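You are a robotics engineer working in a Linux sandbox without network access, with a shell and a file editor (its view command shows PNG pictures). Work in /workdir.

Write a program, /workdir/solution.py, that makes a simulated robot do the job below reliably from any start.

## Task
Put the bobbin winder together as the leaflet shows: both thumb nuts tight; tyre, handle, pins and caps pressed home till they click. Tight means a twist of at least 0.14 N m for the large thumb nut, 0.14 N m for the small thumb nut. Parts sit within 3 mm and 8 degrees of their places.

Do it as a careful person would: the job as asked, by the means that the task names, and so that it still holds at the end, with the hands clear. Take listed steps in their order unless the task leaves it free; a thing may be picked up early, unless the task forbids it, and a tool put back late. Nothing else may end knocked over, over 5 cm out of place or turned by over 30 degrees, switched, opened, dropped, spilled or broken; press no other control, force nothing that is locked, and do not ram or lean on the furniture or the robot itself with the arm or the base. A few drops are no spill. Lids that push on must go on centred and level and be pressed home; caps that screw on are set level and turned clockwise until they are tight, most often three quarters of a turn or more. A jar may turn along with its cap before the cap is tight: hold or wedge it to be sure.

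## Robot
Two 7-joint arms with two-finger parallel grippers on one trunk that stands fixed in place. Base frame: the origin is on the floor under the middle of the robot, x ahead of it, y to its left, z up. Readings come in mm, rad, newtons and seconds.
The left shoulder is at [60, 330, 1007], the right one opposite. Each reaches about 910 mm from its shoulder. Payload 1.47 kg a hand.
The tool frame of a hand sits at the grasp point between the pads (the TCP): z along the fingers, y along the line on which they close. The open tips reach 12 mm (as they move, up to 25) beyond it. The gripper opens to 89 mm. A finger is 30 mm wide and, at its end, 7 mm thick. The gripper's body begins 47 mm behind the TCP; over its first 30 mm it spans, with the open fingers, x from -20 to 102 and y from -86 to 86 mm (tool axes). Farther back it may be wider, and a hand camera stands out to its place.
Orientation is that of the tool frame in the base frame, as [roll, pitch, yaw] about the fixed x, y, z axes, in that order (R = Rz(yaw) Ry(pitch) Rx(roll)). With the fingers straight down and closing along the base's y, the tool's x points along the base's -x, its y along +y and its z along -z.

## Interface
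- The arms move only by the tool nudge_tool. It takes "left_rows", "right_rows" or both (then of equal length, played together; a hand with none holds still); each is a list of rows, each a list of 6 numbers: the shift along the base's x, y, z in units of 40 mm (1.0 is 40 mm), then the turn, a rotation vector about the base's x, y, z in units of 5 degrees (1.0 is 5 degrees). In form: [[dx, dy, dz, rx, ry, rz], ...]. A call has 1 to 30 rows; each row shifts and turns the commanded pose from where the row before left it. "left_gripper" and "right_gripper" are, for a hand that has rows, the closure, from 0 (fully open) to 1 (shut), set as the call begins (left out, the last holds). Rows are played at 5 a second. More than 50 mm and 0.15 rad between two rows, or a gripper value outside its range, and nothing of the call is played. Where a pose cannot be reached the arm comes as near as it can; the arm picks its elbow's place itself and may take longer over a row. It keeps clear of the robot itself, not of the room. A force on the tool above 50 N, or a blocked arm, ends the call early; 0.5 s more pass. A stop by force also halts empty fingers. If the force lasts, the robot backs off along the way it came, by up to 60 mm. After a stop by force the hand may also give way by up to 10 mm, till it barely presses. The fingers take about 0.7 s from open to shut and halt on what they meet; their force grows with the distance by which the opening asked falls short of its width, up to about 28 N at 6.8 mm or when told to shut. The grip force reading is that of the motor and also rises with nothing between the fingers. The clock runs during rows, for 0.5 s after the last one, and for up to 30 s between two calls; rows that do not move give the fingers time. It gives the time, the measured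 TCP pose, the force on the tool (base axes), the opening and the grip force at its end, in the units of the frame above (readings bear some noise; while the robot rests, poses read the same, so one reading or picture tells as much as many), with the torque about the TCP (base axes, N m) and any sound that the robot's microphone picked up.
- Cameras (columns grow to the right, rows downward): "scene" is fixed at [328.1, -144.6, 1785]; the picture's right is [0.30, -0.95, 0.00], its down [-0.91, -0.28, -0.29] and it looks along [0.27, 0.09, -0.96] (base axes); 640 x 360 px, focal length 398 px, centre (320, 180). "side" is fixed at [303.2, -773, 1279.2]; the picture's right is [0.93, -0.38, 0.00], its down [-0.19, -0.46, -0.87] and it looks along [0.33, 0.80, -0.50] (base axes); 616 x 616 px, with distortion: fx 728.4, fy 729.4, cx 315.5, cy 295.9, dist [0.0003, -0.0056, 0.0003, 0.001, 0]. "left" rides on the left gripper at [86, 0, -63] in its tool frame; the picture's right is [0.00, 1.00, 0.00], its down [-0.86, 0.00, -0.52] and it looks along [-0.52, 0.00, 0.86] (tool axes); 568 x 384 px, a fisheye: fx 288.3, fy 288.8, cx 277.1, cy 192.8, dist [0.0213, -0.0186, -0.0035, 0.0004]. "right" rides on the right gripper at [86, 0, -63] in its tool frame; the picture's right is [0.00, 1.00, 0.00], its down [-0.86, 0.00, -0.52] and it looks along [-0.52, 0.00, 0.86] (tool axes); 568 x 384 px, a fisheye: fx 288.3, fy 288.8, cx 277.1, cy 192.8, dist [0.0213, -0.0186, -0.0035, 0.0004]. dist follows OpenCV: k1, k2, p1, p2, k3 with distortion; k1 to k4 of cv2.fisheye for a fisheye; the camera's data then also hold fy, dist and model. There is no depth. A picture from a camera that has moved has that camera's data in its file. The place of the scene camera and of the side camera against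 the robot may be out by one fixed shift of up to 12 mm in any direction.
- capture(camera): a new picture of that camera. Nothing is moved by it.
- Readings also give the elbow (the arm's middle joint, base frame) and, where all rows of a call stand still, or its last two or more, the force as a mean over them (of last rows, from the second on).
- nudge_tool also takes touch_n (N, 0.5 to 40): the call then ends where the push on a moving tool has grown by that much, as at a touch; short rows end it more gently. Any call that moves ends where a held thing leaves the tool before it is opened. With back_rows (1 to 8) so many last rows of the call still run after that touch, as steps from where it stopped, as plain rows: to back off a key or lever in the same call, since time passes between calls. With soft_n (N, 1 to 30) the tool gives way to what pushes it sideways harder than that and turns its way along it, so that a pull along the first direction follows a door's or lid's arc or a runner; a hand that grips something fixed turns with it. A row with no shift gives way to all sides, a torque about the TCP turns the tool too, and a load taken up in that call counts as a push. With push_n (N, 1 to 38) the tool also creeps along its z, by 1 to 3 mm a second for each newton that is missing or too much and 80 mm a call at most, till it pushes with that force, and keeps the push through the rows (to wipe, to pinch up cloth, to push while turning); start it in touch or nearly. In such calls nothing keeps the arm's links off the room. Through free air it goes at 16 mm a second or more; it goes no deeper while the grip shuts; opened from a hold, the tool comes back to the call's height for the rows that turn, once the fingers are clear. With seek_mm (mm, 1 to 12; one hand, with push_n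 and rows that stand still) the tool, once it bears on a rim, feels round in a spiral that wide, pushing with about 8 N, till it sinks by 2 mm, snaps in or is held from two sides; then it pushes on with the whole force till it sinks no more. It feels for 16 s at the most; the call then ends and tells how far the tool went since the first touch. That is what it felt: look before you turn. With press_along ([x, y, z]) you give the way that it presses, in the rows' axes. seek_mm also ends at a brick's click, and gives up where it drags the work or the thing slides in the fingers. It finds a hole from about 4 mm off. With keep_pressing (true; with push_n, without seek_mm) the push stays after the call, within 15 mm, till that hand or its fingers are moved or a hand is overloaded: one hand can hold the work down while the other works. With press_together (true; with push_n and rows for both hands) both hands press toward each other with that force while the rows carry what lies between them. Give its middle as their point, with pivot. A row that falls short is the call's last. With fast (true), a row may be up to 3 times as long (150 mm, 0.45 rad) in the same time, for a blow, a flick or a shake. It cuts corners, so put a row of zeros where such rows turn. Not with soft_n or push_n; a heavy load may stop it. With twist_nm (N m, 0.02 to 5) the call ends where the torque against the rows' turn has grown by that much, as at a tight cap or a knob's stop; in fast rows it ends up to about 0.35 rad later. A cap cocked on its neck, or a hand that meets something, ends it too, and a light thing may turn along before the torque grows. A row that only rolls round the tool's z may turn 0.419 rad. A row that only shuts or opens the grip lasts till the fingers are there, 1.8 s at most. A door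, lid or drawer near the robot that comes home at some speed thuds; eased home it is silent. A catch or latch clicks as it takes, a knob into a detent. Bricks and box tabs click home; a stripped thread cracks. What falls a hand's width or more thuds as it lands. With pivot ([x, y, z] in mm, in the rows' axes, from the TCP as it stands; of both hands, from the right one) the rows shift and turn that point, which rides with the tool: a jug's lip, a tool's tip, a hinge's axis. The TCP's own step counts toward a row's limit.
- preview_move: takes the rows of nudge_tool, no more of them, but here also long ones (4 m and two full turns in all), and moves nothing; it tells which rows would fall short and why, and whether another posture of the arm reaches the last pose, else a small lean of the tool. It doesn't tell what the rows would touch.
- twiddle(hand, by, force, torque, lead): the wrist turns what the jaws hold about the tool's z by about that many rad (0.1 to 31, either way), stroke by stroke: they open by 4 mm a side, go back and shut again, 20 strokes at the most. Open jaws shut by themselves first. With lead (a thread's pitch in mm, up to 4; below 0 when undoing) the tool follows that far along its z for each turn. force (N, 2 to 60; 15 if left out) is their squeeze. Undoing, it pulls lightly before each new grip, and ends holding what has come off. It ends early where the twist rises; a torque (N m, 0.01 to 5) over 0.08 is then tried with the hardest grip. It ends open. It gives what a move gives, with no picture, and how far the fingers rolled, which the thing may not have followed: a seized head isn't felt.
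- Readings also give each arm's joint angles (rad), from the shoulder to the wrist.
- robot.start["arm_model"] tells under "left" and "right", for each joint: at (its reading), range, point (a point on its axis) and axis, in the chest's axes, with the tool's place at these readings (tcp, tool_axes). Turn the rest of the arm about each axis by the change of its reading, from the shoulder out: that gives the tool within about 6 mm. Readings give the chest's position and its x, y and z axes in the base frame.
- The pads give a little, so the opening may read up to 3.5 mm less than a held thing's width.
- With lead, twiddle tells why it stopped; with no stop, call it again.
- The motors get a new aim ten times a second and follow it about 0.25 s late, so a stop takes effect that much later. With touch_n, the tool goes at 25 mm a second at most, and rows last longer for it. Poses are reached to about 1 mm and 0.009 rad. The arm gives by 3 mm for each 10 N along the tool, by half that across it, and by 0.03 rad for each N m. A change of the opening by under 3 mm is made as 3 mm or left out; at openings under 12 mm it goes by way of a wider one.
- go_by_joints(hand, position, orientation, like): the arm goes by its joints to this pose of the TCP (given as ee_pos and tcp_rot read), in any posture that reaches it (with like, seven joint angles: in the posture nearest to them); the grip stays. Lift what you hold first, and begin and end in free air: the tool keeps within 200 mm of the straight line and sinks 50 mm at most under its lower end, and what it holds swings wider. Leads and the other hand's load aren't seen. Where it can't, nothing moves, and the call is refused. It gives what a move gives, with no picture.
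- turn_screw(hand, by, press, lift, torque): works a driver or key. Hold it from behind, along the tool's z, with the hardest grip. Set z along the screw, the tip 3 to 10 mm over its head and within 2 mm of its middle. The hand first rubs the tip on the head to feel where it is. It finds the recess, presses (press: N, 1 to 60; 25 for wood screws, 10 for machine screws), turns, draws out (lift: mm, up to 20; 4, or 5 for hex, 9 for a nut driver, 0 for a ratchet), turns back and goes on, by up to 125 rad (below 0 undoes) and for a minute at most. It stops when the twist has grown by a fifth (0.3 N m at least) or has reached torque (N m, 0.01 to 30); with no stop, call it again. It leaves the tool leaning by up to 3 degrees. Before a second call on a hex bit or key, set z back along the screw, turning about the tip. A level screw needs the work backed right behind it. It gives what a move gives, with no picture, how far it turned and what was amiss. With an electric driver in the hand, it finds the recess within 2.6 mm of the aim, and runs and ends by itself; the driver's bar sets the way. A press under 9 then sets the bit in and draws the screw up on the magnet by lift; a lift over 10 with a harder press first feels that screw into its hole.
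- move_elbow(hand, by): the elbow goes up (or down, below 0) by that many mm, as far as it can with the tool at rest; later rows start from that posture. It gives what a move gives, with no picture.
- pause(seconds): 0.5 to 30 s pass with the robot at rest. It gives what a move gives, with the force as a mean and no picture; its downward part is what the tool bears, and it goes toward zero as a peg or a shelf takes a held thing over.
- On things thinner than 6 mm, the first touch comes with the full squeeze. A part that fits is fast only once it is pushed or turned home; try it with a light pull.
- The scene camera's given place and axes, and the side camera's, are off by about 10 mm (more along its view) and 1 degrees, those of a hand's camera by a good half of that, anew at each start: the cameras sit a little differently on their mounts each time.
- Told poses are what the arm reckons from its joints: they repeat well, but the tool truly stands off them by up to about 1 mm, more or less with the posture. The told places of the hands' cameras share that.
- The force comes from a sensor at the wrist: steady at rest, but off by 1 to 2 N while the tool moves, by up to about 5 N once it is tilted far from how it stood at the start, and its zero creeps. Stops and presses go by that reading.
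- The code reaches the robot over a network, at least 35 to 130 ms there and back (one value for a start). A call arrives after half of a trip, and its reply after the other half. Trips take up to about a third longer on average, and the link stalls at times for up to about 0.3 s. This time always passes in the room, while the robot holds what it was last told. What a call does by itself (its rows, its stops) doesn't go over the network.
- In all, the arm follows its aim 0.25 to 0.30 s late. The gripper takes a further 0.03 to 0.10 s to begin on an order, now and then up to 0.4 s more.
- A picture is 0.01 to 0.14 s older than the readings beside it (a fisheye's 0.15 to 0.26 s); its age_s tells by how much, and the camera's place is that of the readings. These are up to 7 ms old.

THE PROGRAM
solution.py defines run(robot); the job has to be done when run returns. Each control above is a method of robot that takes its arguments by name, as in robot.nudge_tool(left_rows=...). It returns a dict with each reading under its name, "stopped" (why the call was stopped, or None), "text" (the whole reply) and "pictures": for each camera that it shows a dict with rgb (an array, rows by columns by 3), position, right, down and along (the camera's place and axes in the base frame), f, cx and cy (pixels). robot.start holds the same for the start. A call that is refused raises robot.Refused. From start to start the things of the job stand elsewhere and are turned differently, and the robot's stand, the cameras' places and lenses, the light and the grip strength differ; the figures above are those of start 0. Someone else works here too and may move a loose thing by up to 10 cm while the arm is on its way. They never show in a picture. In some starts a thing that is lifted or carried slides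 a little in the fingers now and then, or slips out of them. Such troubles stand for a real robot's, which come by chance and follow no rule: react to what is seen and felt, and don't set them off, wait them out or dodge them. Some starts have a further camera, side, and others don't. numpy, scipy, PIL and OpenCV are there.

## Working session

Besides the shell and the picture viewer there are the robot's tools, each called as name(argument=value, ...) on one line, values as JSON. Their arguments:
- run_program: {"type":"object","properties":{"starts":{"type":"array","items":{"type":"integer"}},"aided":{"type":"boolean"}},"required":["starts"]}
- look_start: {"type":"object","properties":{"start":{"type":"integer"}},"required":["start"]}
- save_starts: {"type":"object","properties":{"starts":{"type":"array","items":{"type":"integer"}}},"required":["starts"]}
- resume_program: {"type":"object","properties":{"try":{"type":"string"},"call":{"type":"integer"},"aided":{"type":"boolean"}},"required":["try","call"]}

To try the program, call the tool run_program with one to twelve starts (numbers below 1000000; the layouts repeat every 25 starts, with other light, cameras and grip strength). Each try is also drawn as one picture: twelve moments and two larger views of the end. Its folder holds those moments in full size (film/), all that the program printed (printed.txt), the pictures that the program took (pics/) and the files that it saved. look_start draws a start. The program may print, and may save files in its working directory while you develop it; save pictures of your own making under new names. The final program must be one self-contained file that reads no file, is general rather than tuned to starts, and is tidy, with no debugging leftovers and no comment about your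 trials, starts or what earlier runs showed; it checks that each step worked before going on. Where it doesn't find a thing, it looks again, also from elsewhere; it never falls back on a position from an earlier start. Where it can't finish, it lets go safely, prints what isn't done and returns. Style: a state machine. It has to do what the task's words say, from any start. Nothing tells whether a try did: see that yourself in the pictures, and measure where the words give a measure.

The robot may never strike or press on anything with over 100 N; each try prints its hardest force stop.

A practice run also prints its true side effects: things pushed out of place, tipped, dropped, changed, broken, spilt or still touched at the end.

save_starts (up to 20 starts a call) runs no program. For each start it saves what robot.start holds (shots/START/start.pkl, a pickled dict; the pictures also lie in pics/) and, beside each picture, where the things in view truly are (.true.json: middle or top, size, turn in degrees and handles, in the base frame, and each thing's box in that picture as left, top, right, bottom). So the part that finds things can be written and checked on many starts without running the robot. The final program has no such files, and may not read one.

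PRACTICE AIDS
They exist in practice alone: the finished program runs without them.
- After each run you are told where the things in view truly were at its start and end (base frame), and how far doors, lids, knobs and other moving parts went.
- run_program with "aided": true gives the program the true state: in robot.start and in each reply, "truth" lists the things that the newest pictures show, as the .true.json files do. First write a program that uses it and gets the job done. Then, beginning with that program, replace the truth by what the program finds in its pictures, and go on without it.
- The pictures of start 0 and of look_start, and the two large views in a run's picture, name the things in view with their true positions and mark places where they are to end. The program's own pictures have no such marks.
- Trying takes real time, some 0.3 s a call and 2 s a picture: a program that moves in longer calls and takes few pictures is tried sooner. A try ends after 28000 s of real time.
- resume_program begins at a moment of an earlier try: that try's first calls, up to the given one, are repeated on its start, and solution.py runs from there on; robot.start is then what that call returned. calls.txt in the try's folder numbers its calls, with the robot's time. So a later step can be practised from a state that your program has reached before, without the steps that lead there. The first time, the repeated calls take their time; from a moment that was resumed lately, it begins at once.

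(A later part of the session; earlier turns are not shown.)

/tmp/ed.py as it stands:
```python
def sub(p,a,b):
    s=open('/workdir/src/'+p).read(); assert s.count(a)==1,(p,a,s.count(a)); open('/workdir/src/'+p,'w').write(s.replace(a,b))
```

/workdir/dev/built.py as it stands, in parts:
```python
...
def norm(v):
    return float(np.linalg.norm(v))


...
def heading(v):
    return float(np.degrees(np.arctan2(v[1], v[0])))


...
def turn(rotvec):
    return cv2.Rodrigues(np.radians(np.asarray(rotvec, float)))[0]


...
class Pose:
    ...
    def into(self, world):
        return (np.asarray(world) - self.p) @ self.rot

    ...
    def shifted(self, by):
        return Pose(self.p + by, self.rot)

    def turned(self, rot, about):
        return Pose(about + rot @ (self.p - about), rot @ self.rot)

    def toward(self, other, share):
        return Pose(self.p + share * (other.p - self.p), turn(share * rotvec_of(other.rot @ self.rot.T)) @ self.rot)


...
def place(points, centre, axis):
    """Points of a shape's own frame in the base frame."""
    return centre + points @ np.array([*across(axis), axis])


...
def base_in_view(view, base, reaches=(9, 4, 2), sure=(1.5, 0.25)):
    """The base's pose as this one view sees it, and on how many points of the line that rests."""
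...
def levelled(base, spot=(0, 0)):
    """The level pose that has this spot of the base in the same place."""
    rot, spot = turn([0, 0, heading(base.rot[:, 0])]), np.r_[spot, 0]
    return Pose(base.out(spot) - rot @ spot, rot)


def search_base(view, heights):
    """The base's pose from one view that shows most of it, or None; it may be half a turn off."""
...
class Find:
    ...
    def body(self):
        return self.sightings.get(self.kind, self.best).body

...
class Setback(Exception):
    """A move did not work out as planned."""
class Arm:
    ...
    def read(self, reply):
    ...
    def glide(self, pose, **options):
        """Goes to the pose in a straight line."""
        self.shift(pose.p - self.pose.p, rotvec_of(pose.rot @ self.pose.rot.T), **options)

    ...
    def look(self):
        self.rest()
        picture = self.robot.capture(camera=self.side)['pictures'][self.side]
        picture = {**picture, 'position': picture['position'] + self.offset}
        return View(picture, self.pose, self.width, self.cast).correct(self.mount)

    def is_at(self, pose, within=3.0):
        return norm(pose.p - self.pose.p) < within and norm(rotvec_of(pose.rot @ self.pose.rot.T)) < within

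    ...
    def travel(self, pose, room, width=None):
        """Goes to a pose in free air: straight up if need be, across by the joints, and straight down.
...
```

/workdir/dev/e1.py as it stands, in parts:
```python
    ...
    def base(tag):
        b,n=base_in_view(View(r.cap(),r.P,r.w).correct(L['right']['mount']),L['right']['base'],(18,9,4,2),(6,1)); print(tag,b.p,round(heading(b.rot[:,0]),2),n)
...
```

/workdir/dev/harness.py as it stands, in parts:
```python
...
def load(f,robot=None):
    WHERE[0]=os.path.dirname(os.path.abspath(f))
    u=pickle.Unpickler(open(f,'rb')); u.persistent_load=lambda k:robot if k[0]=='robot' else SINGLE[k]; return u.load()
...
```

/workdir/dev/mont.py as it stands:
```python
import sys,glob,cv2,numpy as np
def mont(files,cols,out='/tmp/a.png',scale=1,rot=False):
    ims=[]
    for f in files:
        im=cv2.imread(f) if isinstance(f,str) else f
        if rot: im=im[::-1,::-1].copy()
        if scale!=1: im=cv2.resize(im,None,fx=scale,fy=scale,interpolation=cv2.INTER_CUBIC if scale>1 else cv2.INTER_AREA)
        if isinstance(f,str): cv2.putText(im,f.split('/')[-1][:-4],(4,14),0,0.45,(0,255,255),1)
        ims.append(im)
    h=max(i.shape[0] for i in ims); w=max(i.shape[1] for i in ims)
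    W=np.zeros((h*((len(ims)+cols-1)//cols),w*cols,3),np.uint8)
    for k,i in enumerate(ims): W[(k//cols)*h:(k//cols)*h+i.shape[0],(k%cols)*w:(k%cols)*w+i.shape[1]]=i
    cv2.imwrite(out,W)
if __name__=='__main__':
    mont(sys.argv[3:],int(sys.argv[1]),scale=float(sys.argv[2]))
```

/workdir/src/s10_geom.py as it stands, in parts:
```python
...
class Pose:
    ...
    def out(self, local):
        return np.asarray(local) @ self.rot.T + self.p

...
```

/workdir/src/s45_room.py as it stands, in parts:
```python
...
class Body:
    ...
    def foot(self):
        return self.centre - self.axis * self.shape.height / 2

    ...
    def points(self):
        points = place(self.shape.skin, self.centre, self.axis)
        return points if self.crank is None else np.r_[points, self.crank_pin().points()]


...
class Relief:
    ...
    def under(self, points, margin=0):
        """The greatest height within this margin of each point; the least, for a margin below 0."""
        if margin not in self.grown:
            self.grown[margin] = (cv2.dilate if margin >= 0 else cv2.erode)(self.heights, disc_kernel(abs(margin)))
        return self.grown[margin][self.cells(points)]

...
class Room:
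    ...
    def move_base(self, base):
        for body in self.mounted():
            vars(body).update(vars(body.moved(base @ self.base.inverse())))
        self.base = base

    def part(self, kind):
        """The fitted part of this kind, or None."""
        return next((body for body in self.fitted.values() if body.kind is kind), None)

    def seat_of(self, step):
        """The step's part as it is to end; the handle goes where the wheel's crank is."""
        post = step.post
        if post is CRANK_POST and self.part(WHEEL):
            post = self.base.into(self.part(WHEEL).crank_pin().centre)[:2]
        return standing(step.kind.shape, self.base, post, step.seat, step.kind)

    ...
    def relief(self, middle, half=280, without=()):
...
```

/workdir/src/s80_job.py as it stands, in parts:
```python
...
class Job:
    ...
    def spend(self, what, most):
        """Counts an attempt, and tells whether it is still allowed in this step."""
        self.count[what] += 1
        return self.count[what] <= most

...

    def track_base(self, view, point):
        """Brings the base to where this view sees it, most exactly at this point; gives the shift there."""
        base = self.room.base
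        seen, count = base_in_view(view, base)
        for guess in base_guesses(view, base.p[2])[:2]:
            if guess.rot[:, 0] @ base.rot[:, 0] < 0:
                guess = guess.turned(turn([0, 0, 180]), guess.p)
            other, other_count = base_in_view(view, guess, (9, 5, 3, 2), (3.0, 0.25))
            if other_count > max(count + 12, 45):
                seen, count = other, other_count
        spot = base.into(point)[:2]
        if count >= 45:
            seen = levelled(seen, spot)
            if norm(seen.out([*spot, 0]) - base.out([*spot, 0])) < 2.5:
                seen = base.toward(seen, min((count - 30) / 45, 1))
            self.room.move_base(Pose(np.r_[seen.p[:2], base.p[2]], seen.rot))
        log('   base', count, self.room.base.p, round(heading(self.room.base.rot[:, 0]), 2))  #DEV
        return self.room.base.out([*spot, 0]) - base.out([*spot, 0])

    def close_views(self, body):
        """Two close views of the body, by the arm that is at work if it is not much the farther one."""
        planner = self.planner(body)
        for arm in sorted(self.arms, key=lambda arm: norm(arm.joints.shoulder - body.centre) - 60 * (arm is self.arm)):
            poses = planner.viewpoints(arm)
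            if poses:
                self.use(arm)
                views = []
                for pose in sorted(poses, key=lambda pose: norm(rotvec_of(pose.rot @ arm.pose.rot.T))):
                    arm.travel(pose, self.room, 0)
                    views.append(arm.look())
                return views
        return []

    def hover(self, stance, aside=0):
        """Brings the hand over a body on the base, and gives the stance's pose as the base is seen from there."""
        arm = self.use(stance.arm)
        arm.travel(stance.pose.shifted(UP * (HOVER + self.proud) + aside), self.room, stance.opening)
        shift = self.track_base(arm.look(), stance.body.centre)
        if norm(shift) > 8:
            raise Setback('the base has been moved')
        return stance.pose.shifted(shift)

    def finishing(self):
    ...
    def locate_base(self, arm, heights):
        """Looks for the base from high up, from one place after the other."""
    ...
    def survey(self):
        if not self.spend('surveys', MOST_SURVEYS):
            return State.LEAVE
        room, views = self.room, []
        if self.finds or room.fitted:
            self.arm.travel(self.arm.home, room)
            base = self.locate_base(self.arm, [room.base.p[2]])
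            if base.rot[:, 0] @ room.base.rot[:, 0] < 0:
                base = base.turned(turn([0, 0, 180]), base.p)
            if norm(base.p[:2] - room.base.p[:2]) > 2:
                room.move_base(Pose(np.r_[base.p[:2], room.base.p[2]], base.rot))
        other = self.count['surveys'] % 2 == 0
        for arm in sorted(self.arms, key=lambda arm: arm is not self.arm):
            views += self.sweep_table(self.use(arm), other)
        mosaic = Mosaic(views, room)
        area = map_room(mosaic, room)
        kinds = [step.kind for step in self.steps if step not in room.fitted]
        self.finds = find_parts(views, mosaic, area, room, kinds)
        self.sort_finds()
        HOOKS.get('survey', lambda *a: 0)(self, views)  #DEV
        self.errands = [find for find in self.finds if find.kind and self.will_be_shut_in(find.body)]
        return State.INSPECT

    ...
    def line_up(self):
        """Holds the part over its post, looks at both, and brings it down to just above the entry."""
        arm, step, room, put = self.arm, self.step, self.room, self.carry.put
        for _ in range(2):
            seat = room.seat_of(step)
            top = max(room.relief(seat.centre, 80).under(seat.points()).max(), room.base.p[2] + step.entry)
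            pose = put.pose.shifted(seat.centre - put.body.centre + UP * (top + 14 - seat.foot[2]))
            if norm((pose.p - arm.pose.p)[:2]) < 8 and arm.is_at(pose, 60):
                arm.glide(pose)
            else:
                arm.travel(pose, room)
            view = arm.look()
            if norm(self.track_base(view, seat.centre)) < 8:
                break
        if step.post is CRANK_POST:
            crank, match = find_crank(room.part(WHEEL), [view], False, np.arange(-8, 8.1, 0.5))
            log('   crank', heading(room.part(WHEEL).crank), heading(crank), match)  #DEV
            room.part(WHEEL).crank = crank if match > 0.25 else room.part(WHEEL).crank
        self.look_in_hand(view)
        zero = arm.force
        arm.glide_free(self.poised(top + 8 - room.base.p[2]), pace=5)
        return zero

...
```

```bash
cd /workdir && cat src/s35_base.py src/s20_shape.py; cat dev/harness.py dev/whole.py
```

```text
from s30_view import *
# ----------------------------------------------------------------------------
# The winder's base: its gold line tells where a camera is
# ----------------------------------------------------------------------------

BASE_HALF = np.array([60.0, 120.0])
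BASE_THICK = 16.0
LINE_HALF = np.array([53.8, 113.73])


def gold_line():
    """Points along the straight stretches of the line, and their tangents, in the frame of the base's top."""
    points, tangents = [], []
    for axis, count in ((0, 22), (1, 46)):
        along = np.eye(3)[axis]
        for side in (1, -1):
            spots = np.linspace(-1, 1, count)[:, None] * (LINE_HALF[axis] - 9) * along
            points.append(spots + side * LINE_HALF[1 - axis] * np.eye(3)[1 - axis])
            tangents.append(np.tile(along, (count, 1)))
    return np.concatenate(points), np.concatenate(tangents)


LINE_POINTS, LINE_TANGENTS = gold_line()


def disc_kernel(radius):
    return cv2.getStructuringElement(cv2.MORPH_ELLIPSE, (2 * int(radius) + 1,) * 2)


def goldness(rgb):
    tone = np.log(rgb.astype(np.float32) + 25)
    return tone[..., 0] + tone[..., 1] - 1.5 * tone[..., 2]


def ground_grid(x_range, y_range, z, cell):
    """Points of a level grid; rows run along x, columns along y."""
    x, y = np.arange(*x_range, cell), np.arange(*y_range, cell)
    return np.stack(np.broadcast_arrays(x[:, None], y[None, :], float(z)), -1)


def trace_line(view, base, reach, eye=None):
    """Finds the line near where it is expected: which points were found, their pixel places and normals."""
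    points = base.out(LINE_POINTS)
    uv = view.project(points, eye)
    along = unit(view.project(points + LINE_TANGENTS @ base.rot.T, eye) - uv)
    normals = np.c_[-along[:, 1], along[:, 0]]
    steps = np.arange(-reach - 4, reach + 4.1, 0.5)
    lines = uv[:, None] + normals[:, None] * steps[:, None]
    gold = goldness(view.rgb)
    value = sum(sample(gold, lines + shift * along[:, None]) for shift in (-2, 0, 2)) / 3
    value = ndimage.gaussian_filter1d(value, 1.5, axis=1)
    ridge = value[:, 8:-8] - np.maximum(value[:, :-16], value[:, 16:])
    rows, peak = np.arange(len(uv)), ridge.argmax(1) + 8
    before, here, after = (value[rows, peak + k] for k in (-1, 0, 1))
    fine = np.clip(0.5 * (before - after) / np.minimum(before - 2 * here + after, -1e-9), -1, 1)
    found = uv + normals * (steps[peak] + 0.5 * fine)[:, None]
    good = (ridge.max(1) > 0.13) & (sample(view.usable(), found[None])[0] == 255)
    return good, found[good], normals[good]


def line_misses(view, base, eye, traced):
    good, found, normals = traced
    return ((view.project(base.out(LINE_POINTS[good]), eye) - found) * normals).sum(1)


def base_in_view(view, base, reaches=(9, 4, 2), sure=(1.5, 0.25)):
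    """The base's pose as this one view sees it, and on how many points of the line that rests."""
    shift, pivot = np.zeros(6), view.eye.p

    def moved(x):
        return base.turned(turn(x[3:]), pivot).shifted(x[:3])

    misses = np.zeros(0)
    for reach in reaches:
        traced = trace_line(view, moved(shift), reach)
        softness = 0.1 * reach
        shift = least_squares(lambda x: np.r_[line_misses(view, moved(x), view.eye, traced) / softness,
                                              x / np.repeat(sure, 3)], shift, loss='cauchy', max_nfev=12).x
        misses = line_misses(view, moved(shift), view.eye, traced)
    return moved(shift), int((np.abs(misses) < 0.4).sum())


def base_guesses(view, z):
    """The likeliest poses of the base's top at this height, by how well the line stands out there."""
    cell, middle = 3.0, 45
    x, y, _ = view.eye.p
    grid = ground_grid((x - 380, x + 380), (y - 450, y + 450), z, cell)
    uv = view.project(grid)
    gold = cv2.GaussianBlur(goldness(view.rgb), (0, 0), 0.7)
    ridge = cv2.morphologyEx(gold, cv2.MORPH_TOPHAT, np.ones((7, 7), np.uint8))
    ridge = cv2.dilate(ridge * (cv2.erode(view.usable(), disc_kernel(4)) > 0), np.ones((3, 3), np.uint8))
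    votes = cv2.GaussianBlur(np.clip(sample(ridge, uv) - 0.1, 0, 0.12), (0, 0), 1.0)
    guesses = []
    for yaw in range(-90, 90, 2):
        masks = np.zeros((2, 2 * middle + 1, 2 * middle + 1), np.float32)
        for mask, size, thickness in ((masks[0], 1.0, 1), (masks[1], 0.85, -1)):
            outline = (rectangle(size * LINE_HALF) @ turn([0, 0, yaw]).T)[:, 1::-1] / cell + middle
            cv2.drawContours(mask, [np.round(outline).astype(np.int32)], 0, 1.0, thickness)
            mask /= mask.sum()
        score = cv2.filter2D(votes, -1, masks[0] - masks[1], borderType=cv2.BORDER_CONSTANT)
        spot = np.unravel_index(score.argmax(), score.shape)
        guesses.append((score[spot], Pose(grid[spot], turn([0, 0, yaw]))))
    return [pose for _, pose in sorted(guesses, key=lambda guess: -guess[0])[:4]]


def levelled(base, spot=(0, 0)):
    """The level pose that has this spot of the base in the same place."""
    rot, spot = turn([0, 0, heading(base.rot[:, 0])]), np.r_[spot, 0]
    return Pose(base.out(spot) - rot @ spot, rot)


def search_base(view, heights):
    """The base's pose from one view that shows most of it, or None; it may be half a turn off."""
    for z in heights:
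        fits = [base_in_view(view, guess, (8, 5, 3, 2), (8.0, 0.6)) for guess in base_guesses(view, z)]
        base, count = max(fits, key=lambda fit: fit[1])
        if count > 0.5 * len(LINE_POINTS):
            return levelled(base)
    return None


def faced(base, views):
    """The base's pose, turned by half a turn if the posts and sockets are seen that way round."""
    def evidence(pose):
        centres = {spot: pose.out([*spot, shape.height / 2]) for spot, shape in FIXTURES.items()}
        return sum(refine(FIXTURES[spot], [Patch(view, centre, 35) for view in views], Fit(centre, UP),
                          spread=(1, 1, 1), lean=0.5).evidence for spot, centre in centres.items())

    return max(base, base.turned(turn([0, 0, 180]), base.p), key=evidence)


def calibrate(views, base, height=None):
    """The camera's seat on its hand and the base's pose, from views in which the line is seen from many sides.

    The views alone tell the base's height poorly, so it may be given as it was felt.
    """
    def unpack(x):
        return Pose(x[:3], turn(x[3:6])), Pose(x[6:9], turn([0, 0, x[9]]))

    x = np.r_[np.zeros(6), base.p, heading(base.rot[:, 0])]
    for reach in (22, 12, 6, 4):
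        seat, base = unpack(x)
        traced = [trace_line(view, base, reach, view.told @ seat) for view in views]

        def misses(y):
            seat, base = unpack(y)
            lines = [line_misses(view, base, view.told @ seat, line) for view, line in zip(views, traced)]
            return np.r_[np.concatenate(lines) / max(0.15 * reach, 0.8), y[:3] / 6, y[3:6] / 0.7]

        x = least_squares(misses, x, loss='cauchy', max_nfev=15).x
    base = unpack(x)[1]
    seen = [base_in_view(view.correct(x[:6]), base, (4, 2, 2), (4, 1.5)) for view in views]
    pairs = [(view, pose.inverse() @ view.eye) for view, (pose, count) in zip(views, seen) if count > 45]

    def gaps(y):
        seat, base = unpack(y)
        rows = [y[:3] / 6, y[3:6] / 0.7, [0 if height is None else (y[8] - height) / 0.1]]
        for view, eye in pairs:
            told, true = view.told @ seat, base @ eye
            rows += [(told.p - true.p) / 0.4, rotvec_of(told.rot @ true.rot.T) / 0.1]
        return np.concatenate(rows)

    answer = least_squares(gaps, x, loss='soft_l1', f_scale=2.0)
    trusted = len(pairs) >= 4 and np.median(np.abs(answer.fun)) < 1.6
    return answer.x[:6], unpack(answer.x)[1], trusted


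def colour_cast(views, base):
    """The hue in which these views show the black of the base."""
    points = base.out(ground_grid((-45, 45), (-105, 105), 0, 5).reshape(-1, 3))
    pixels = [sample(view.rgb, view.project(points)[None])[0][view.shows(points)] for view in views]
    return hue_of(np.median(np.concatenate(pixels), 0))
from s10_geom import *
# ----------------------------------------------------------------------------
# Turned shapes
# ----------------------------------------------------------------------------


class Shape:
    """A turned body, given by its profile: (radius, height) corners from the foot's bore outward, up and back in.

    Points in the shape's own frame have z along its axis and their origin at half its height.
    """

    CELL = 0.1

    def __init__(self, profile):
        corners = np.array(profile, float)
        self.height = corners[:, 1].max()
        self.radius = corners[:, 0].max()
        self.size = float(np.hypot(self.radius, self.height / 2))
        self.corners = corners - [0, self.height / 2]
        self.next = np.roll(self.corners, -1, 0)
        side = self.next - self.corners
        self.length = np.linalg.norm(side, axis=1)
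        self.normal = np.c_[side[:, 1], -side[:, 0]] / self.length[:, None]
        self.real = np.maximum(self.corners[:, 0], self.next[:, 0]) > 0
        grid = np.zeros((int(self.height / self.CELL) + 5, int(self.radius / self.CELL) + 5), np.uint8)
        cv2.fillPoly(grid, [np.round(corners / self.CELL + [0, 2]).astype(np.int32)], 1)
        self.solid = cv2.erode(grid, np.ones((3, 3), np.uint8)) > 0
        self.outlines = {}

    def seen(self, points, eye):
        """Which of these points on the surface the body does not hide from the eye."""
        steps = np.r_[0.4, np.arange(0.8, 2 * self.size, 0.8)]
        path = points[:, None] + unit(eye - points)[:, None] * steps[:, None]
        col = np.minimum(np.hypot(path[..., 0], path[..., 1]) / self.CELL, self.solid.shape[1] - 1).astype(int)
        row = np.clip((path[..., 2] + self.height / 2) / self.CELL + 2.5, 0, self.solid.shape[0] - 1).astype(int)
        return ~self.solid[row, col].any(1)

    def outline(self, polar, distance):
        """Points, tangents and weights of the edges that an eye in the x-z plane sees."""
        key = (int(round(polar / 3)), int(round(np.log(distance) / 0.2)))
        if key not in self.outlines:
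            eye = np.exp(0.2 * key[1]) * np.array([sind(3 * key[0] + 0.1), 0, cosd(3 * key[0] + 0.1)])
            pieces = [*self._rims(eye), *self._flanks(eye)]
            points, tangents, weights = (np.concatenate(column) for column in zip(*pieces))
            keep = weights > 0
            keep[keep] = self.seen(points[keep], eye)
            self.outlines[key] = points[keep], tangents[keep], weights[keep]
        return self.outlines[key]

    def _rims(self, eye):
        for i, (r, z) in enumerate(self.corners):
            if r == 0:
                continue
            count = int(np.clip(2.2 * r, 10, 48))
            a = (np.arange(count) + 0.5) * 2 * np.pi / count
            radial = np.c_[np.cos(a), np.sin(a), np.zeros(count)]
            points, tangents = radial * r + z * UP, cross(UP, radial)
            sight = unit(eye - points)
            before, after = self.normal[i - 1], self.normal[i]
            facing = [((radial * n[0] + n[1] * UP) * sight).sum(1) > 0 for n in (before, after)]
            convex = before[0] * after[1] - before[1] * after[0] > 0
            crease = 0.5 * (before @ after < cosd(30))
            weight = np.where(facing[0] != facing[1], 1.0 * convex, crease * facing[0])
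            yield points, tangents, weight * np.linalg.norm(cross(tangents, sight), axis=1) * 2 * np.pi * r / count

    def _flanks(self, eye):
        for a, b, n, length in zip(self.corners, self.next, self.normal, self.length):
            if n[0] < 0.2 or length < 1.2:
                continue
            cosine = (n @ a - n[1] * eye[2]) / (n[0] * eye[0])
            if abs(cosine) < 1:
                count = int(np.ceil(length / 2.8))
                rz = a + (b - a) * ((np.arange(count) + 0.5) / count)[:, None]
                for sign in (1, -1):
                    plane = np.array([[cosine, sign * np.sqrt(1 - cosine ** 2), 0], UP])
                    points, tangents = rz @ plane, np.tile((b - a) / length @ plane, (count, 1))
                    shown = np.linalg.norm(cross(tangents, unit(eye - points)), axis=1)
                    yield points, tangents, shown * length / count

    def edges(self, centre, axis, eye):
        """The outline in the base frame."""
        sight = eye - centre
        first = unit(sight - (sight @ axis) * axis + 1e-6)
        frame = np.array([first, cross(axis, first), axis])
        points, tangents, weights = self.outline(angle(sight, axis), norm(sight))
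        return centre + points @ frame, tangents @ frame, weights

    def girth(self, heights, margin):
        """The outer radius at these heights, with a margin all round."""
        radii = (self.solid * np.arange(self.solid.shape[1])).max(1) * self.CELL + margin
        inside = np.abs(heights) < self.height / 2 + margin
        return inside * radii[np.clip((heights + self.height / 2) / self.CELL + 2, 4, len(radii) - 6).astype(int)]

    def depth(self, axis):
        """How far the lowest point lies under the middle."""
        slope = np.sqrt(max(1 - axis[2] ** 2, 0))
        return float((self.corners[:, 0] * slope - self.corners[:, 1] * axis[2]).max())

    @cached_property
    def balance(self):
        """The height of the centre of mass over the middle."""
        masses = self.solid @ np.arange(self.solid.shape[1])
        return float(masses @ (np.arange(len(masses)) - 2) / masses.sum() * self.CELL - self.height / 2)

    @cached_property
    def rests(self):
        """The tilts of the axis at which the body can lie on level ground."""
        hull = cv2.convexHull(np.r_[self.corners, self.corners * [-1, 1]].astype(np.float32))[:, 0].astype(float)
        tilts = []
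        for a, b in zip(hull, np.roll(hull, -1, 0)):
            side = unit(b - a)
            margin = min(side @ ([0, self.balance] - a), side @ (b - [0, self.balance]))
            if side[1] >= 0 and margin > 2.3:
                tilts.append(float(np.degrees(np.arctan2(abs(side[1]), side[0]))))
        return sorted(tilts)

    @cached_property
    def tipping(self):
        """The tilt up to which the body falls back onto its foot."""
        foot = self.corners[self.corners[:, 1] < 1.1 - self.height / 2, 0].max()
        return float(np.degrees(np.arctan2(foot, self.balance + self.height / 2)))

    @cached_property
    def skin(self):
        """Points all over the surface, close enough for a millimetre grid."""
        rings = []
        for a, b, length in zip(self.corners[self.real], self.next[self.real], self.length[self.real]):
            for r, z in np.linspace(a, b, int(np.ceil(length / 0.7)), endpoint=False):
                around = np.linspace(0, 2 * np.pi, int(2 * np.pi * r / 0.7) + 1, endpoint=False)
                rings.append(np.c_[r * np.cos(around), r * np.sin(around), np.full(len(around), z)])
        return np.concatenate(rings)


def place(points, centre, axis):
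    """Points of a shape's own frame in the base frame."""
    return centre + points @ np.array([*across(axis), axis])
import sys,os,glob,pickle,time,traceback; sys.path[:0]=['/workdir/src','/workdir/dev']
import s10_geom, s80_job
from s80_job import *
from draw import overlay
from mont import mont
np.set_printoptions(precision=2,suppress=True,linewidth=250,legacy='1.25')
SINGLE={('k',k.name):k for k in KINDS}; SINGLE.update({('s',k.name):k.shape for k in KINDS}); SINGLE.update({('t',i):s for i,s in enumerate(LEAFLET)})
SINGLE.update({('f',i):s for i,s in enumerate([*FIXTURES.values(),PEG,SOCKET,BOSS])})
IDS={id(v):k for k,v in SINGLE.items()}
class Pk(pickle.Pickler):
    def persistent_id(s,o):
        if id(o) in IDS: return IDS[id(o)]
        if isinstance(o,Spy): return ('robot',0)
    def reducer_override(s,o):
        if isinstance(o,View): d=dict(vars(o)); d['rgb']=None; d['mask']=None; return (revive,(d,))
        return NotImplemented
def revive(d):
    v=View.__new__(View); v.__dict__.update(d); f=glob.glob(WHERE[0]+'/../'+v.file+'.png'); v.rgb=cv2.imread(f[0])[...,::-1].copy() if f else None; return v
WHERE=['.']
def dump(o,f): Pk(open(f,'wb')).dump(o)
def load(f,robot=None):
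    WHERE[0]=os.path.dirname(os.path.abspath(f))
    u=pickle.Unpickler(open(f,'rb')); u.persistent_load=lambda k:robot if k[0]=='robot' else SINGLE[k]; return u.load()
def rundir(run,k=None): return glob.glob('/workdir/runs/%03d_start%s/'%(int(run),'*' if k is None else k))[0]
def st_repr(st):
    z=st.pose.rot[:,2]; return '[%s l%.0f to%.0f y%.0f %s o%.0f c%.1f]'%(st.arm.side[0],angle(z,-UP),wrap(heading(z)-st.arm.joints.azimuth(st.pose.p)),np.degrees(np.arcsin(st.pose.rot[2,1])),'top' if st.pose.rot[2,0]>=0 else 'low',st.opening,st.cost)
Stance.__repr__=st_repr
class Spy:
    def __init__(s,robot,n=0): s.robot=robot; s.start=robot.start; s.Refused=robot.Refused; s.n=n; s.job=None; s.clock=0; s.truth={}
    def do(s,name,a):
        try: return getattr(s.robot,name)(**a)
        except s.Refused as e: print('    REFUSED',name,e); raise
    def __getattr__(s,name):
        def call(**a):
            r=s.do(name,a); s.n+=1; s.clock=r.get('clock',s.clock)
            ex=' '.join(l for l in r['text'].split('\n') if l and not l.startswith(('left_','right_','clock','chest','left joints','right joints')))
            ex=re.sub(r"stops so far: \d+(, the hardest at \d+ N)? ?","",ex); ex=ex.replace('the force on the tool changed by as much as was asked','TOUCH').split('; the commanded')[0][:200]
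            if name=='nudge_tool':
                h='left' if 'left_rows' in a else 'right'; opts={k:v for k,v in a.items() if k in('touch_n','push_n','twist_nm')}
                if opts or ex or a.get(h+'_gripper')==1 or abs(r[h+'_wrist_force'][2])>4.5:
                    arm=[x for x in s.job.arms if x.side==h][0]; P=Pose(np.array(r[h+'_ee_pos'])+arm.offset,Rotation.from_euler('xyz',r[h+'_tcp_rot']).as_matrix())
                    w=s.job.room.base.into(arm.held.moved(P).foot if arm.held else P.p) if s.job.room else P.p
                    print('    #%d'%s.n,'foot' if arm.held else 'tcp',w.round(1),'F',np.round(r[h+'_wrist_force'],1),'w',r[h+'_gripper_width'],opts or '',ex)
            elif ex and name!='capture': print('    #%d'%s.n,name,ex)
            return r
        return call
def play(robot,frm=None,call=None,until=None,edit=None):
    sys.stdout=open('out.txt','w',1); spy=Spy(robot,call or 0); ims=[]; t0=time.process_time(); os.makedirs('ck',exist_ok=True)
    if frm is None: job,state=Job(spy),State.CALIBRATE
    else:
        job,state=load(sorted(glob.glob(rundir(*frm)+'ck/%04d_*.pkl'%call))[0],spy)
        for a in job.arms: a.read(robot.start); vars(a).setdefault("lost",None)
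    spy.job=job
    look=Arm.look
    os.makedirs('v',exist_ok=True)
    def looking(a): v=look(a); v.file='v/%04d'%spy.n; cv2.imwrite(v.file+'.png',v.rgb[...,::-1]); return v
    Arm.look=looking
    def show_(patch,shape,fit,text,extra=''):
        ims.append(overlay(patch,[(shape,fit)],170,'%d %s %s\n%s'%(spy.n,text,'%.2f'%fit.match if hasattr(fit,'match') else '',extra))); mont(ims,10,'fits.png')
    def state_(job,state):
        print('%s #%d %s t=%.0f cpu=%.0f'%(state.name,spy.n,job.steps[0].kind.name if job.steps else '',spy.clock,time.process_time()-t0))
        if not glob.glob('ck/%04d_*'%spy.n): dump((job,state),'ck/%04d_%s.pkl'%(spy.n,state.name))
        if until and until(job,state): raise SystemExit
    def error_(e):
        if not isinstance(e,Setback): traceback.print_exc(file=sys.stdout); raise SystemExit
    def fs(f): return ' '.join('%s:%.0f'%(k.name.replace(' ','_'),s.score) for k,s in f.sightings.items())
    def survey_(job,views):
        dump((job.room,views),'ck/survey_%04d.pkl'%spy.n)
        for f in job.finds:
            if f.kind or f.best.score>12: print('   find',f.kind and f.kind.name,f.body.centre.round(),'tilt %.0f'%angle(f.body.axis,UP),fs(f))
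    def inspect_(job,old,new,views):
        dump((job.room,old,views,job.steps),'ck/inspect_%04d.pkl'%spy.n)
        if new:
            s=new.sightings.get(old.body.kind,new.best); b=s.body; print('   seen',b.kind.name,b.centre.round(1),'moved',(b.centre-old.body.centre).round(1),'tilt %.0f hd %.0f m %.2f c %.2f'%(angle(b.axis,UP),heading(b.axis),s.match,s.colour),fs(new))
        else: b=old.body; print('   nothing at',b.kind.name,b.centre.round())
        for v in views: show_(Patch(v,b.centre,b.shape.size+10),b.shape,b,'insp',b.kind.name)
    def verify_(job,seat,seen,views):
        dump((job.room,job.step,seat,views),'ck/verify_%04d.pkl'%spy.n)
        for v in views: show_(Patch(v,seat.centre,seat.shape.size+10),seat.shape,seen.body,'ver %.2f'%seen.match,seat.kind.name)
    HOOKS.update(log=print,show=show_,state=state_,error=error_,survey=survey_,inspect=inspect_,verify=verify_)
    if edit: state=edit(job,state) or state
    try: job.run(state)
    except SystemExit: pass
    print('END t=%.0f cpu=%.0f'%(spy.clock,time.process_time()-t0))
import sys; sys.path.insert(0,'/workdir/dev')
from harness import play
def run(robot): play(robot)
```

```bash
cd /workdir && cat dev/ed.py dev/t30.py dev/clicks.py; cat src/s10_geom.py; head -20 runs/046_start12/calls.txt | cut -c1-220
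```

```text
def sub(p,a,b):
    s=open('/workdir/src/'+p).read(); assert s.count(a)==1,(p,a,s.count(a)); open('/workdir/src/'+p,'w').write(s.replace(a,b))
import sys,glob,re
for f in sorted(glob.glob('/workdir/runs/0[2-9][0-9]_start*/out.txt')):
    if int(f.split('/')[-2][:3]) not in map(int,sys.argv[1:]): continue
    L=open(f).read().split('\n'); 
    for i,l in enumerate(L):
        m=re.match(r'FIT #(\d+) (spool pin|thread guide)',l)
        if not m: continue
        c=[x for x in L[max(i-12,0):i] if x.startswith('  carry')]
        j=i+1
        while j<len(L) and not re.match(r'[A-Z_]+ #',L[j]): j+=1
        B=L[i+1:j]; base=[x.split()[1] for x in B if x.startswith('   base')]
        n=int(re.search(r'#(\d+)',L[j]).group(1))-int(m.group(1))
        print(f.split('/')[-2].replace('_start',':'),m.group(2)[-3:],re.sub(r' (y-?0|o\d+)','',c[-1][8:]) if c else '','R'*sum('REFUSED' in x for x in B),'b',','.join(base),'n',n,'SNAP' if any('snap' in x for x in B) else '',' '.join(x[12:40] for x in B if 'Setback' in x))
import sys,glob,re
for r in sys.argv[1:]:
  for f in sorted(glob.glob('/workdir/runs/%03d_start*/out.txt'%int(r)),key=lambda f:int(re.search(r'start(\d+)',f).group(1))):
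    out=[]; st=part=''; last=0; tw=[]; T=[]; n=0; npress={}; other=[]
    for l in open(f):
        m=re.match(r'([A-Z_]+) #\d+ (.*) t=',l)
        if m:
            st,part=m.groups()
            if st=='PRESS': npress[part]=npress.get(part,0)+1
            if tw: T.append('%d:%s'%(len(tw),'/'.join(tw[-3:]))); tw=[]
        m=re.search(r'F \[(.*?)\]',l)
        if 'heard' in l:
            h=re.search(r'heard: ([a-z ,]+)',l).group(1).strip(' ,').split(' , ')[0]
            if 'snap' in h or 'click' in h: out.append('%s %s%s%.0f'%(part.split()[-1][:3],st[0],'' if npress.get(part,0)<2 else '*%d*'%npress[part],last))
            else: other.append(st+':'+h)
        if m: last=float(m.group(1).split()[2])
        if l.startswith('   twist'): tw.append('%.0f'%(100*float(l.split()[1])))
    print(f.split('/')[-2][4:],' '.join(out),'|',' '.join(T),other or '')
import copy
import itertools
import re
from collections import Counter
from dataclasses import dataclass, replace
from enum import Enum, auto
from functools import cache, cached_property, lru_cache

import cv2
import numpy as np
from scipy import ndimage
from scipy.optimize import least_squares, linear_sum_assignment
from scipy.spatial.transform import Rotation

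# ----------------------------------------------------------------------------
# Geometry (mm and degrees, unless a name says otherwise)
# ----------------------------------------------------------------------------

UP = np.array([0.0, 0.0, 1.0])
HOOKS = {}  #DEV
def log(*a): HOOKS.get('log', lambda *a: 0)(*a)  #DEV
def show(*a): HOOKS.get('show', lambda *a: 0)(*a)  #DEV


def norm(v):
    return float(np.linalg.norm(v))


def unit(v):
    v = np.asarray(v, float)
    return v / (np.linalg.norm(v, axis=-1, keepdims=True) + 1e-12)


def cross(a, b):
    return np.stack([a[..., 1] * b[..., 2] - a[..., 2] * b[..., 1],
                     a[..., 2] * b[..., 0] - a[..., 0] * b[..., 2],
                     a[..., 0] * b[..., 1] - a[..., 1] * b[..., 0]], -1)


def sind(a):
    return np.sin(np.radians(a))


def cosd(a):
    return np.cos(np.radians(a))


def angle(a, b):
    return float(np.degrees(np.arctan2(norm(cross(a, b)), a @ b)))


def heading(v):
    return float(np.degrees(np.arctan2(v[1], v[0])))


def level(azimuth):
    """The level unit vector with this heading."""
    return np.array([cosd(azimuth), sind(azimuth), 0.0])


def wrap(a):
    return (a + 180.0) % 360.0 - 180.0


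def turn(rotvec):
    return cv2.Rodrigues(np.radians(np.asarray(rotvec, float)))[0]


def turn_between(a, b):
    """The shortest rotation that carries direction a onto direction b."""
    axis = cross(a, b)
    if norm(axis) < 1e-9:
        axis = across(a)[0]
    return turn(unit(axis) * angle(a, b))


def rotvec_of(rot):
    return Rotation.from_matrix(rot).as_rotvec(degrees=True)


def across(axis):
    """Two unit vectors that are square to the axis and to each other."""
    first = unit(cross(UP if abs(axis[2]) < 0.9 else level(90), axis))
    return first, cross(axis, first)


def rectangle(half, z=0.0):
    return np.c_[np.array([[1, 1], [1, -1], [-1, -1], [-1, 1]]) * half, np.full(4, z)]


def hand_frame(azimuth, lean, roll=0.0):
    """Tool axes with the fingers leaning toward the azimuth and the camera on top."""
    return turn([0, 0, azimuth]) @ turn([0, -lean, 0]) @ turn([0, 0, roll]) @ np.diag([1.0, -1.0, -1.0])


@dataclass
class Pose:
    p: np.ndarray
    rot: np.ndarray

    def out(self, local):
        return np.asarray(local) @ self.rot.T + self.p

    def into(self, world):
        return (np.asarray(world) - self.p) @ self.rot

    def __matmul__(self, other):
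        return Pose(self.out(other.p), self.rot @ other.rot)

    def inverse(self):
        return Pose(-self.p @ self.rot, self.rot.T)

    def shifted(self, by):
        return Pose(self.p + by, self.rot)

    def turned(self, rot, about):
        return Pose(about + rot @ (self.p - about), rot @ self.rot)

    def toward(self, other, share):
        return Pose(self.p + share * (other.p - self.p), turn(share * rotvec_of(other.rot @ self.rot.T)) @ self.rot)
1 3.7 s go_by_joints
2 5.0 s nudge_tool
3 8.5 s go_by_joints
4 9.9 s nudge_tool
5 12.2 s go_by_joints
6 13.3 s pause
7 13.4 s capture
8 15.9 s go_by_joints
9 17.0 s pause
10 17.1 s capture
11 19.3 s go_by_joints
12 20.3 s pause
13 20.4 s capture
14 22.3 s go_by_joints
15 23.4 s pause
16 23.5 s capture
17 25.4 s go_by_joints
18 27.5 s go_by_joints
19 28.6 s pause
20 28.7 s capture
```

```bash
cd /workdir && cat > dev/t31.py <<'E'
import re,glob,sys,numpy as np
rows=[]
for f in sorted(glob.glob('runs/0[34]*_start*/out.txt')):
    prev=None
    for l in open(f):
        m=re.match(r'\s+base (\d+) \[\s*([-\d.]+)\s+([-\d.]+)\s+([-\d.]+)\s*\] ([-\d.]+)',l)
        if m:
            v=np.array(list(map(float,m.groups())))
            if prev is not None: rows.append((v[0],np.linalg.norm(v[1:3]-prev[1:3]),abs(v[4]-prev[4]),f))
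            prev=v
a=np.array([r[:3] for r in rows]); print(len(a))
print('count pct',np.percentile(a[:,0],[0,0.5,1,2,5,10,25,50,90]))
print('shift pct',np.percentile(a[:,1],[50,90,99,99.9,100]))
print('yaw pct',np.percentile(a[:,2],[50,90,99,99.9,100]))
for r in rows:
    if r[1]>1.8 or r[0]<22: print(r)
E
python dev/t31.py
```

```text
730
count pct [28.   31.   34.29 39.58 49.   54.   61.   73.   99.  ]
shift pct [ 0.34510856  0.71561707  1.08491655 10.67608199 10.6848678 ]
yaw pct [0.03   0.11   0.2671 1.08   1.08  ]
(np.float64(45.0), np.float64(10.672815935825001), np.float64(0.08), 'runs/038_start51/out.txt')
(np.float64(64.0), np.float64(10.684867804516834), np.float64(0.08), 'runs/038_start51/out.txt')
(np.float64(46.0), np.float64(8.881632732780592), np.float64(1.08), 'runs/046_start22/out.txt')
(np.float64(70.0), np.float64(8.873916835310052), np.float64(1.08), 'runs/046_start22/out.txt')
```

```bash
cd /workdir && cat > dev/t32.py <<'E'
import sys; sys.path.insert(0,'/workdir/dev')
from harness import *
rows=[]
fs=sorted(glob.glob('/workdir/runs/046_start*/ck/verify_*.pkl'))+sorted(glob.glob('/workdir/runs/038_start5[01]/ck/verify_*.pkl'))
t0=time.time()
for f in fs:
    room,step,seat,views=load(f)
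    for v in views:
        if v.rgb is None: continue
        seen,count=base_in_view(v,room.base)
        found=search_base(v,[room.base.p[2]])
        spot=room.base.into(seat.centre)[:2]
        s=levelled(seen,spot)
        rows.append((count,norm(s.out([*spot,0])-room.base.out([*spot,0])),norm((found.p-room.base.p)[:2]) if found else -1))
a=np.array(rows); print(len(a),time.time()-t0)
print(np.percentile(a[:,0],[0,1,5,50]),np.percentile(a[a[:,0]>=45,1],[50,90,99,100]),(a[:,2]>=0).mean(),np.percentile(a[a[:,2]>=0,2],[50,90,99,100]))
E
python dev/t32.py
```

```text
286 100.28576326370239
[40.   43.   47.25 68.  ] [0.49 1.1  5.37 8.75] 0.48951048951048953 [0.42 1.02 3.99 5.2 ]
```

```bash
cd /workdir && cp -r src dev/src_045 && cat > /tmp/e.py <<'E'
import sys; sys.path.insert(0,'/workdir/dev')
from ed import sub
s=open('/workdir/src/s80_job.py').read()
a=s.index('    def track_base'); b=s.index('    def close_views')
s=s[:a]+'''    def track_base(self, view, point):
        """Brings the base to where this view sees it, most exactly at this point; gives the shift there.

        A close view is trusted with small shifts only.
        """
        base = self.room.base
        spot = base.into(point) * [1, 1, 0]
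        seen, count = base_in_view(view, base)
        seen, found = levelled(seen, spot), search_base(view, [base.p[2]])
        if (norm((found.p - base.p)[:2]) > 8 if found else count < 18) and self.spend('searches', 2):
            self.find_base_anew()
            raise Setback('the base was not seen where it had been')
        if count >= 45 and norm(seen.out(spot) - base.out(spot)) < 4:
            self.room.slide_base(base.toward(seen, min((count - 30) / 45, 1)))
        log('   base', count, self.room.base.p, round(heading(self.room.base.rot[:, 0]), 2))  #DEV
        return self.room.base.out(spot) - base.out(spot)

    def find_base_anew(self):
        self.arm.travel(self.arm.home, self.room)
        base = self.locate_base(self.arm, [self.room.base.p[2]])
        if norm(base.p[:2] - self.room.base.p[:2]) > 3:
            self.room.slide_base(base)

'''+s[b:]
open('/workdir/src/s80_job.py','w').write(s)
sub('s80_job.py','''        shift = self.track_base(arm.look(), stance.body.centre)
        if norm(shift) > 8:
            raise Setback('the base has been moved')
        return stance.pose.shifted(shift)
''','''        return stance.pose.shifted(self.track_base(arm.look(), stance.body.centre))
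''')
sub('s80_job.py','''            self.arm.travel(self.arm.home, room)
            base = self.locate_base(self.arm, [room.base.p[2]])
            if base.rot[:, 0] @ room.base.rot[:, 0] < 0:
                base = base.turned(turn([0, 0, 180]), base.p)
            if norm(base.p[:2] - room.base.p[:2]) > 2:
                room.move_base(Pose(np.r_[base.p[:2], room.base.p[2]], base.rot))
''','''            self.find_base_anew()
''')
sub('s80_job.py','''        for _ in range(2):
            seat = room.seat_of(step)
            top = max(room.relief(seat.centre, 80).under(seat.points()).max(), room.base.p[2] + step.entry)
            pose = put.pose.shifted(seat.centre - put.body.centre + UP * (top + 14 - seat.foot[2]))
            if norm((pose.p - arm.pose.p)[:2]) < 8 and arm.is_at(pose, 60):
                arm.glide(pose)
            else:
                arm.travel(pose, room)
            view = arm.look()
            if norm(self.track_base(view, seat.centre)) < 8:
                break
''','''        seat = room.seat_of(step)
        top = max(room.relief(seat.centre, 80).under(seat.points()).max(), room.base.p[2] + step.entry)
        pose = put.pose.shifted(seat.centre - put.body.centre + UP * (top + 14 - seat.foot[2]))
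        if norm((pose.p - arm.pose.p)[:2]) < 8 and arm.is_at(pose, 60):
            arm.glide(pose)
        else:
            arm.travel(pose, room)
        view = arm.look()
        self.track_base(view, seat.centre)
''')
sub('s35_base.py','''def levelled(base, spot=(0, 0)):
    """The level pose that has this spot of the base in the same place."""
    rot, spot = turn([0, 0, heading(base.rot[:, 0])]), np.r_[spot, 0]
''','''def levelled(base, spot=(0, 0, 0)):
    """The level pose that has this spot of the base in the same place."""
    rot = turn([0, 0, heading(base.rot[:, 0])])
''')
sub('s45_room.py','''    def part(self, kind):''','''    def slide_base(self, seen):
        """Moves the base over the table to where its line is seen, which looks the same half a turn round."""
        rot = seen.rot if seen.rot[:, 0] @ self.base.rot[:, 0] > 0 else turn([0, 0, 180]) @ seen.rot
        self.move_base(Pose(np.r_[seen.p[:2], self.base.p[2]], rot))

    def part(self, kind):''')
E
python /tmp/e.py; grep -n "levelled" src/*.py; grep -h "slipped\|left the tool" runs/0[34]*/out.txt runs/04[45]*/printed.txt | cut -c1-200
```

```text
src/s35_base.py:106:def levelled(base, spot=(0, 0, 0)):
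src/s35_base.py:118:            return levelled(base)
src/s80_job.py:110:        seen, found = levelled(seen, spot), search_base(view, [base.p[2]])
    #366 tcp [ 9.8 -3.5 72.3] F [0.3 0.2 0.4] w 22.1  stopped in row 3 (left hand): the held thing left the tool
    #368 tcp [ 5.3  1.8 72.2] F [ 0.3 -0.1 -0.1] w 21.9  stopped in row 3 (right hand): the held thing left the tool
    #347 tcp [ 4.   2.3 70.7] F [0.  0.1 0.4] w 22.0  stopped in row 3 (right hand): the held thing left the tool
    #374 go_by_joints stopped (right hand): the held thing left the tool
Setback in FIT: the drive wheel slipped out of the fingers
    #903 go_by_joints stopped (left hand): the held thing left the tool
Setback in FIT: the tension spring slipped out of the fingers
    #1043 foot [-132.7    2.7   29.2] F [ 0.2 -0.7  0.1] w 0.0  stopped in row 6 (left hand): the held thing left the tool
Setback in PICK: the tension spring slipped out of the fingers
    #1427 go_by_joints stopped (left hand): the held thing left the tool
Setback in FIT: the spool pin slipped out of the fingers
    #362 tcp [ 9.9 -3.5 72.5] F [ 0.5  0.6 -0.1] w 22.1  stopped in row 3 (left hand): the held thing left the tool
    #443 go_by_joints stopped (right hand): the held thing left the tool
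Setback in SET_DOWN: the rubber tyre slipped out of the fingers
    #603 tcp [ 9.2  3.  74.9] F [ 0.3 -0.1  0.1] w 22.0  stopped in row 3 (right hand): the held thing left the tool
    #634 tcp [ 8.4  5.2 75.9] F [0.2 0.2 0.3] w 22.0  stopped in row 3 (right hand): the held thing left the tool
    #666 tcp [ 8.2  5.2 72.8] F [ 0.2 -0.1  0.3] w 22.0  stopped in row 3 (right hand): the held thing left the tool
    #1109 go_by_joints stopped (left hand): the held thing left the tool
Setback in FIT: the small thumb nut slipped out of the fingers
    #713 foot [-143.5   69.7   29.5] F [0.  0.1 0.4] w 0.0  stopped in row 6 (right hand): the held thing left the tool
Setback in PICK: the rubber tyre slipped out of the fingers
    #371 tcp [ 9.1 -3.6 69.4] F [-0.1 -0.1  0. ] w 22.0  , the hardest at 50 N stopped in row 3 (left hand): the held thing left the tool
    #267 foot [-198.7 -411.7   26.2] F [-0.3  0.5 -0.3] w 5.7  stopped in row 6 (right hand): the held thing left the tool
Setback in PICK: the bobbin spindle slipped out of the fingers
    #552 foot [-202.4 -264.6   15.5] F [0.2 0.1 0. ] w 0.0  stopped in row 5 (right hand): the held thing left the tool
Setback in PICK: the large thumb nut slipped out of the fingers
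    #1536 foot [ 16.8 456.7  25.3] F [-0.8  0.4  1.9] w 0.0  stopped in row 5 (left hand): the held thing left the tool
Setback in PICK: the thread guide slipped out of the fingers
    #352 tcp [ 4.2  2.4 71.5] F [0.  0.1 0.1] w 22.0  stopped in row 3 (right hand): the held thing left the tool
    #378 foot [  31.5 -334.6   36.6] F [-0.1  0.5  0.2] w 0.0  stopped in row 6 (right hand): the held thing left the tool
Setback in PICK: the drive wheel slipped out of the fingers
    #260 go_by_joints stopped (right hand): the held thing left the tool
Setback in FIT: the bobbin spindle slipped out of the fingers
Setback in FIT: the large thumb nut slipped out of the fingers
Setback in FIT: the cotton spool slipped out of the fingers
Setback in FIT: the spool cap slipped out of the fingers
Setback in PICK: the bobbin spindle slipped out of the fingers
Setback in PICK: the thread guide slipped out of the fingers
Setback in PICK: the bobbin spindle slipped out of the fingers
Setback in FIT: the spool pin slipped out of the fingers
Setback in PICK: the spacer slipped out of the fingers
Setback in FIT: the spool pin slipped out of the fingers
Setback in PICK: the spool pin slipped out of the fingers
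Setback in SET_DOWN: the thread guide slipped out of the fingers
```

```bash
cd /workdir && cat > solution.py <<'E'
import numpy as np
def run(robot):
    r=robot.start
    p=np.array([520.,420,1000]); o=list(r['left_tcp_rot'])
    r=robot.go_by_joints(hand='left',position=p.tolist(),orientation=o)
    for d in (10,-10,30,-30,60,-60,100,-100,200,-200,300,-300):
        t=r['clock']; q=np.array(r['left_joint angles']); p[1]-=d
        r=robot.go_by_joints(hand='left',position=p.tolist(),orientation=o,like=q.tolist())
        print(d,round(r['clock']-t,2),np.abs(np.array(r['left_joint angles'])-q).max().round(2))
    for d in (0.3,-0.3,0.6,-0.6,1.2,-1.2):
        t=r['clock']; q=np.array(r['left_joint angles']); o[2]+=d
        r=robot.go_by_joints(hand='left',position=p.tolist(),orientation=o,like=q.tolist())
        print(d,round(r['clock']-t,2),np.abs(np.array(r['left_joint angles'])-q).max().round(2))
    raise SystemExit('timing probe only')
E
```

```text
(no output)
```

run_program(starts=[0])

```text
start 0: the program crashed; ended at 30 s after 19 calls; force stops 0; side effects: none; picture: runs/047_start0/film.png
truly, at the start (base frame, mm): brass spacer middle [837.0, -165.0, 745.0], turned 104.0 degrees; brass spacer middle [639.0, -25.0, 745.0], turned 78.0 degrees; bobbin spindle middle [713.0, -350.0, 761.0], turned -34.0 degrees; brass bobbin middle [832.0, -23.0, 746.0], turned -97.0 degrees; drive wheel middle [619.0, -377.0, 753.0], turned -7.0 degrees; tension disc middle [607.0, 302.0, 758.0], turned -94.0 degrees; tension disc middle [611.0, 362.0, 758.0], turned -94.0 degrees; tension spring middle [532.0, 410.0, 746.0], turned -57.0 degrees; felt pad middle [683.0, 312.0, 758.0], turned -94.0 degrees; cotton spool middle [782.0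, 376.0, 769.0], turned -94.0 degrees; rubber tyre middle [728.0, -62.0, 751.0], turned 151.0 degrees; bobbin cap middle [672.0, -160.0, 755.0], turned -90.0 degrees; large thumb nut middle [566.0, -35.0, 747.0], turned -174.0 degrees; crank handle middle [590.0, 64.0, 749.0], turned 62.0 degrees; small thumb nut middle [723.0, 452.0, 754.0], turned -116.0 degrees; spool pin middle [751.0, 336.0, 756.0], turned 168.0 degrees
truly, at the end (base frame, mm): brass spacer middle [837.0, -165.0, 745.0], turned 104.0 degrees; brass spacer middle [639.0, -25.0, 745.0], turned 78.0 degrees; bobbin spindle middle [713.0, -350.0, 761.0], turned -34.0 degrees; brass bobbin middle [832.0, -23.0, 746.0], turned -97.0 degrees; drive wheel middle [619.0, -377.0, 753.0], turned -7.0 degrees; tension disc middle [607.0, 302.0, 758.0], turned -94.0 degrees; tension disc middle [611.0, 362.0, 758.0], turned -94.0 degrees; tension spring middle [532.0, 410.0, 746.0], turned -57.0 degrees; felt pad middle [683.0, 312.0, 758.0], turned -94.0 degrees; cotton spool middle [782.0, 376.0, 769.0], turned -94.0 degrees; rubber tyre middle [728.0, -62.0, 751.0], turned 151.0 degrees; bobbin cap middle [672.0, -160.0, 755.0], turned -90.0 degrees; large thumb nut middle [566.0, -35.0, 747.0], turned -174.0 degrees; crank handle middle [590.0, 64.0, 749.0], turned 62.0 degrees; small thumb nut middle [723.0, 452.0, 754.0], turned -116.0 degrees; spool pin middle [751.0, 336.0, 756.0], turned 168.0 degrees
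10 0.8 0.03
-10 0.8 0.02
30 0.9 0.07
-30 0.8 0.08
60 0.9 0.13
-60 0.9 0.11
100 1.1 0.19
-100 1.0 0.19
200 1.3 0.36
-200 1.2 0.37
300 1.5 0.59
-300 1.6 0.62
0.3 1.0 0.24
-0.3 1.0 0.23
0.6 1.4 0.5
-0.6 1.3 0.5
1.2 4.6 3.44
-1.2 2.1 1.18
timing probe only
```

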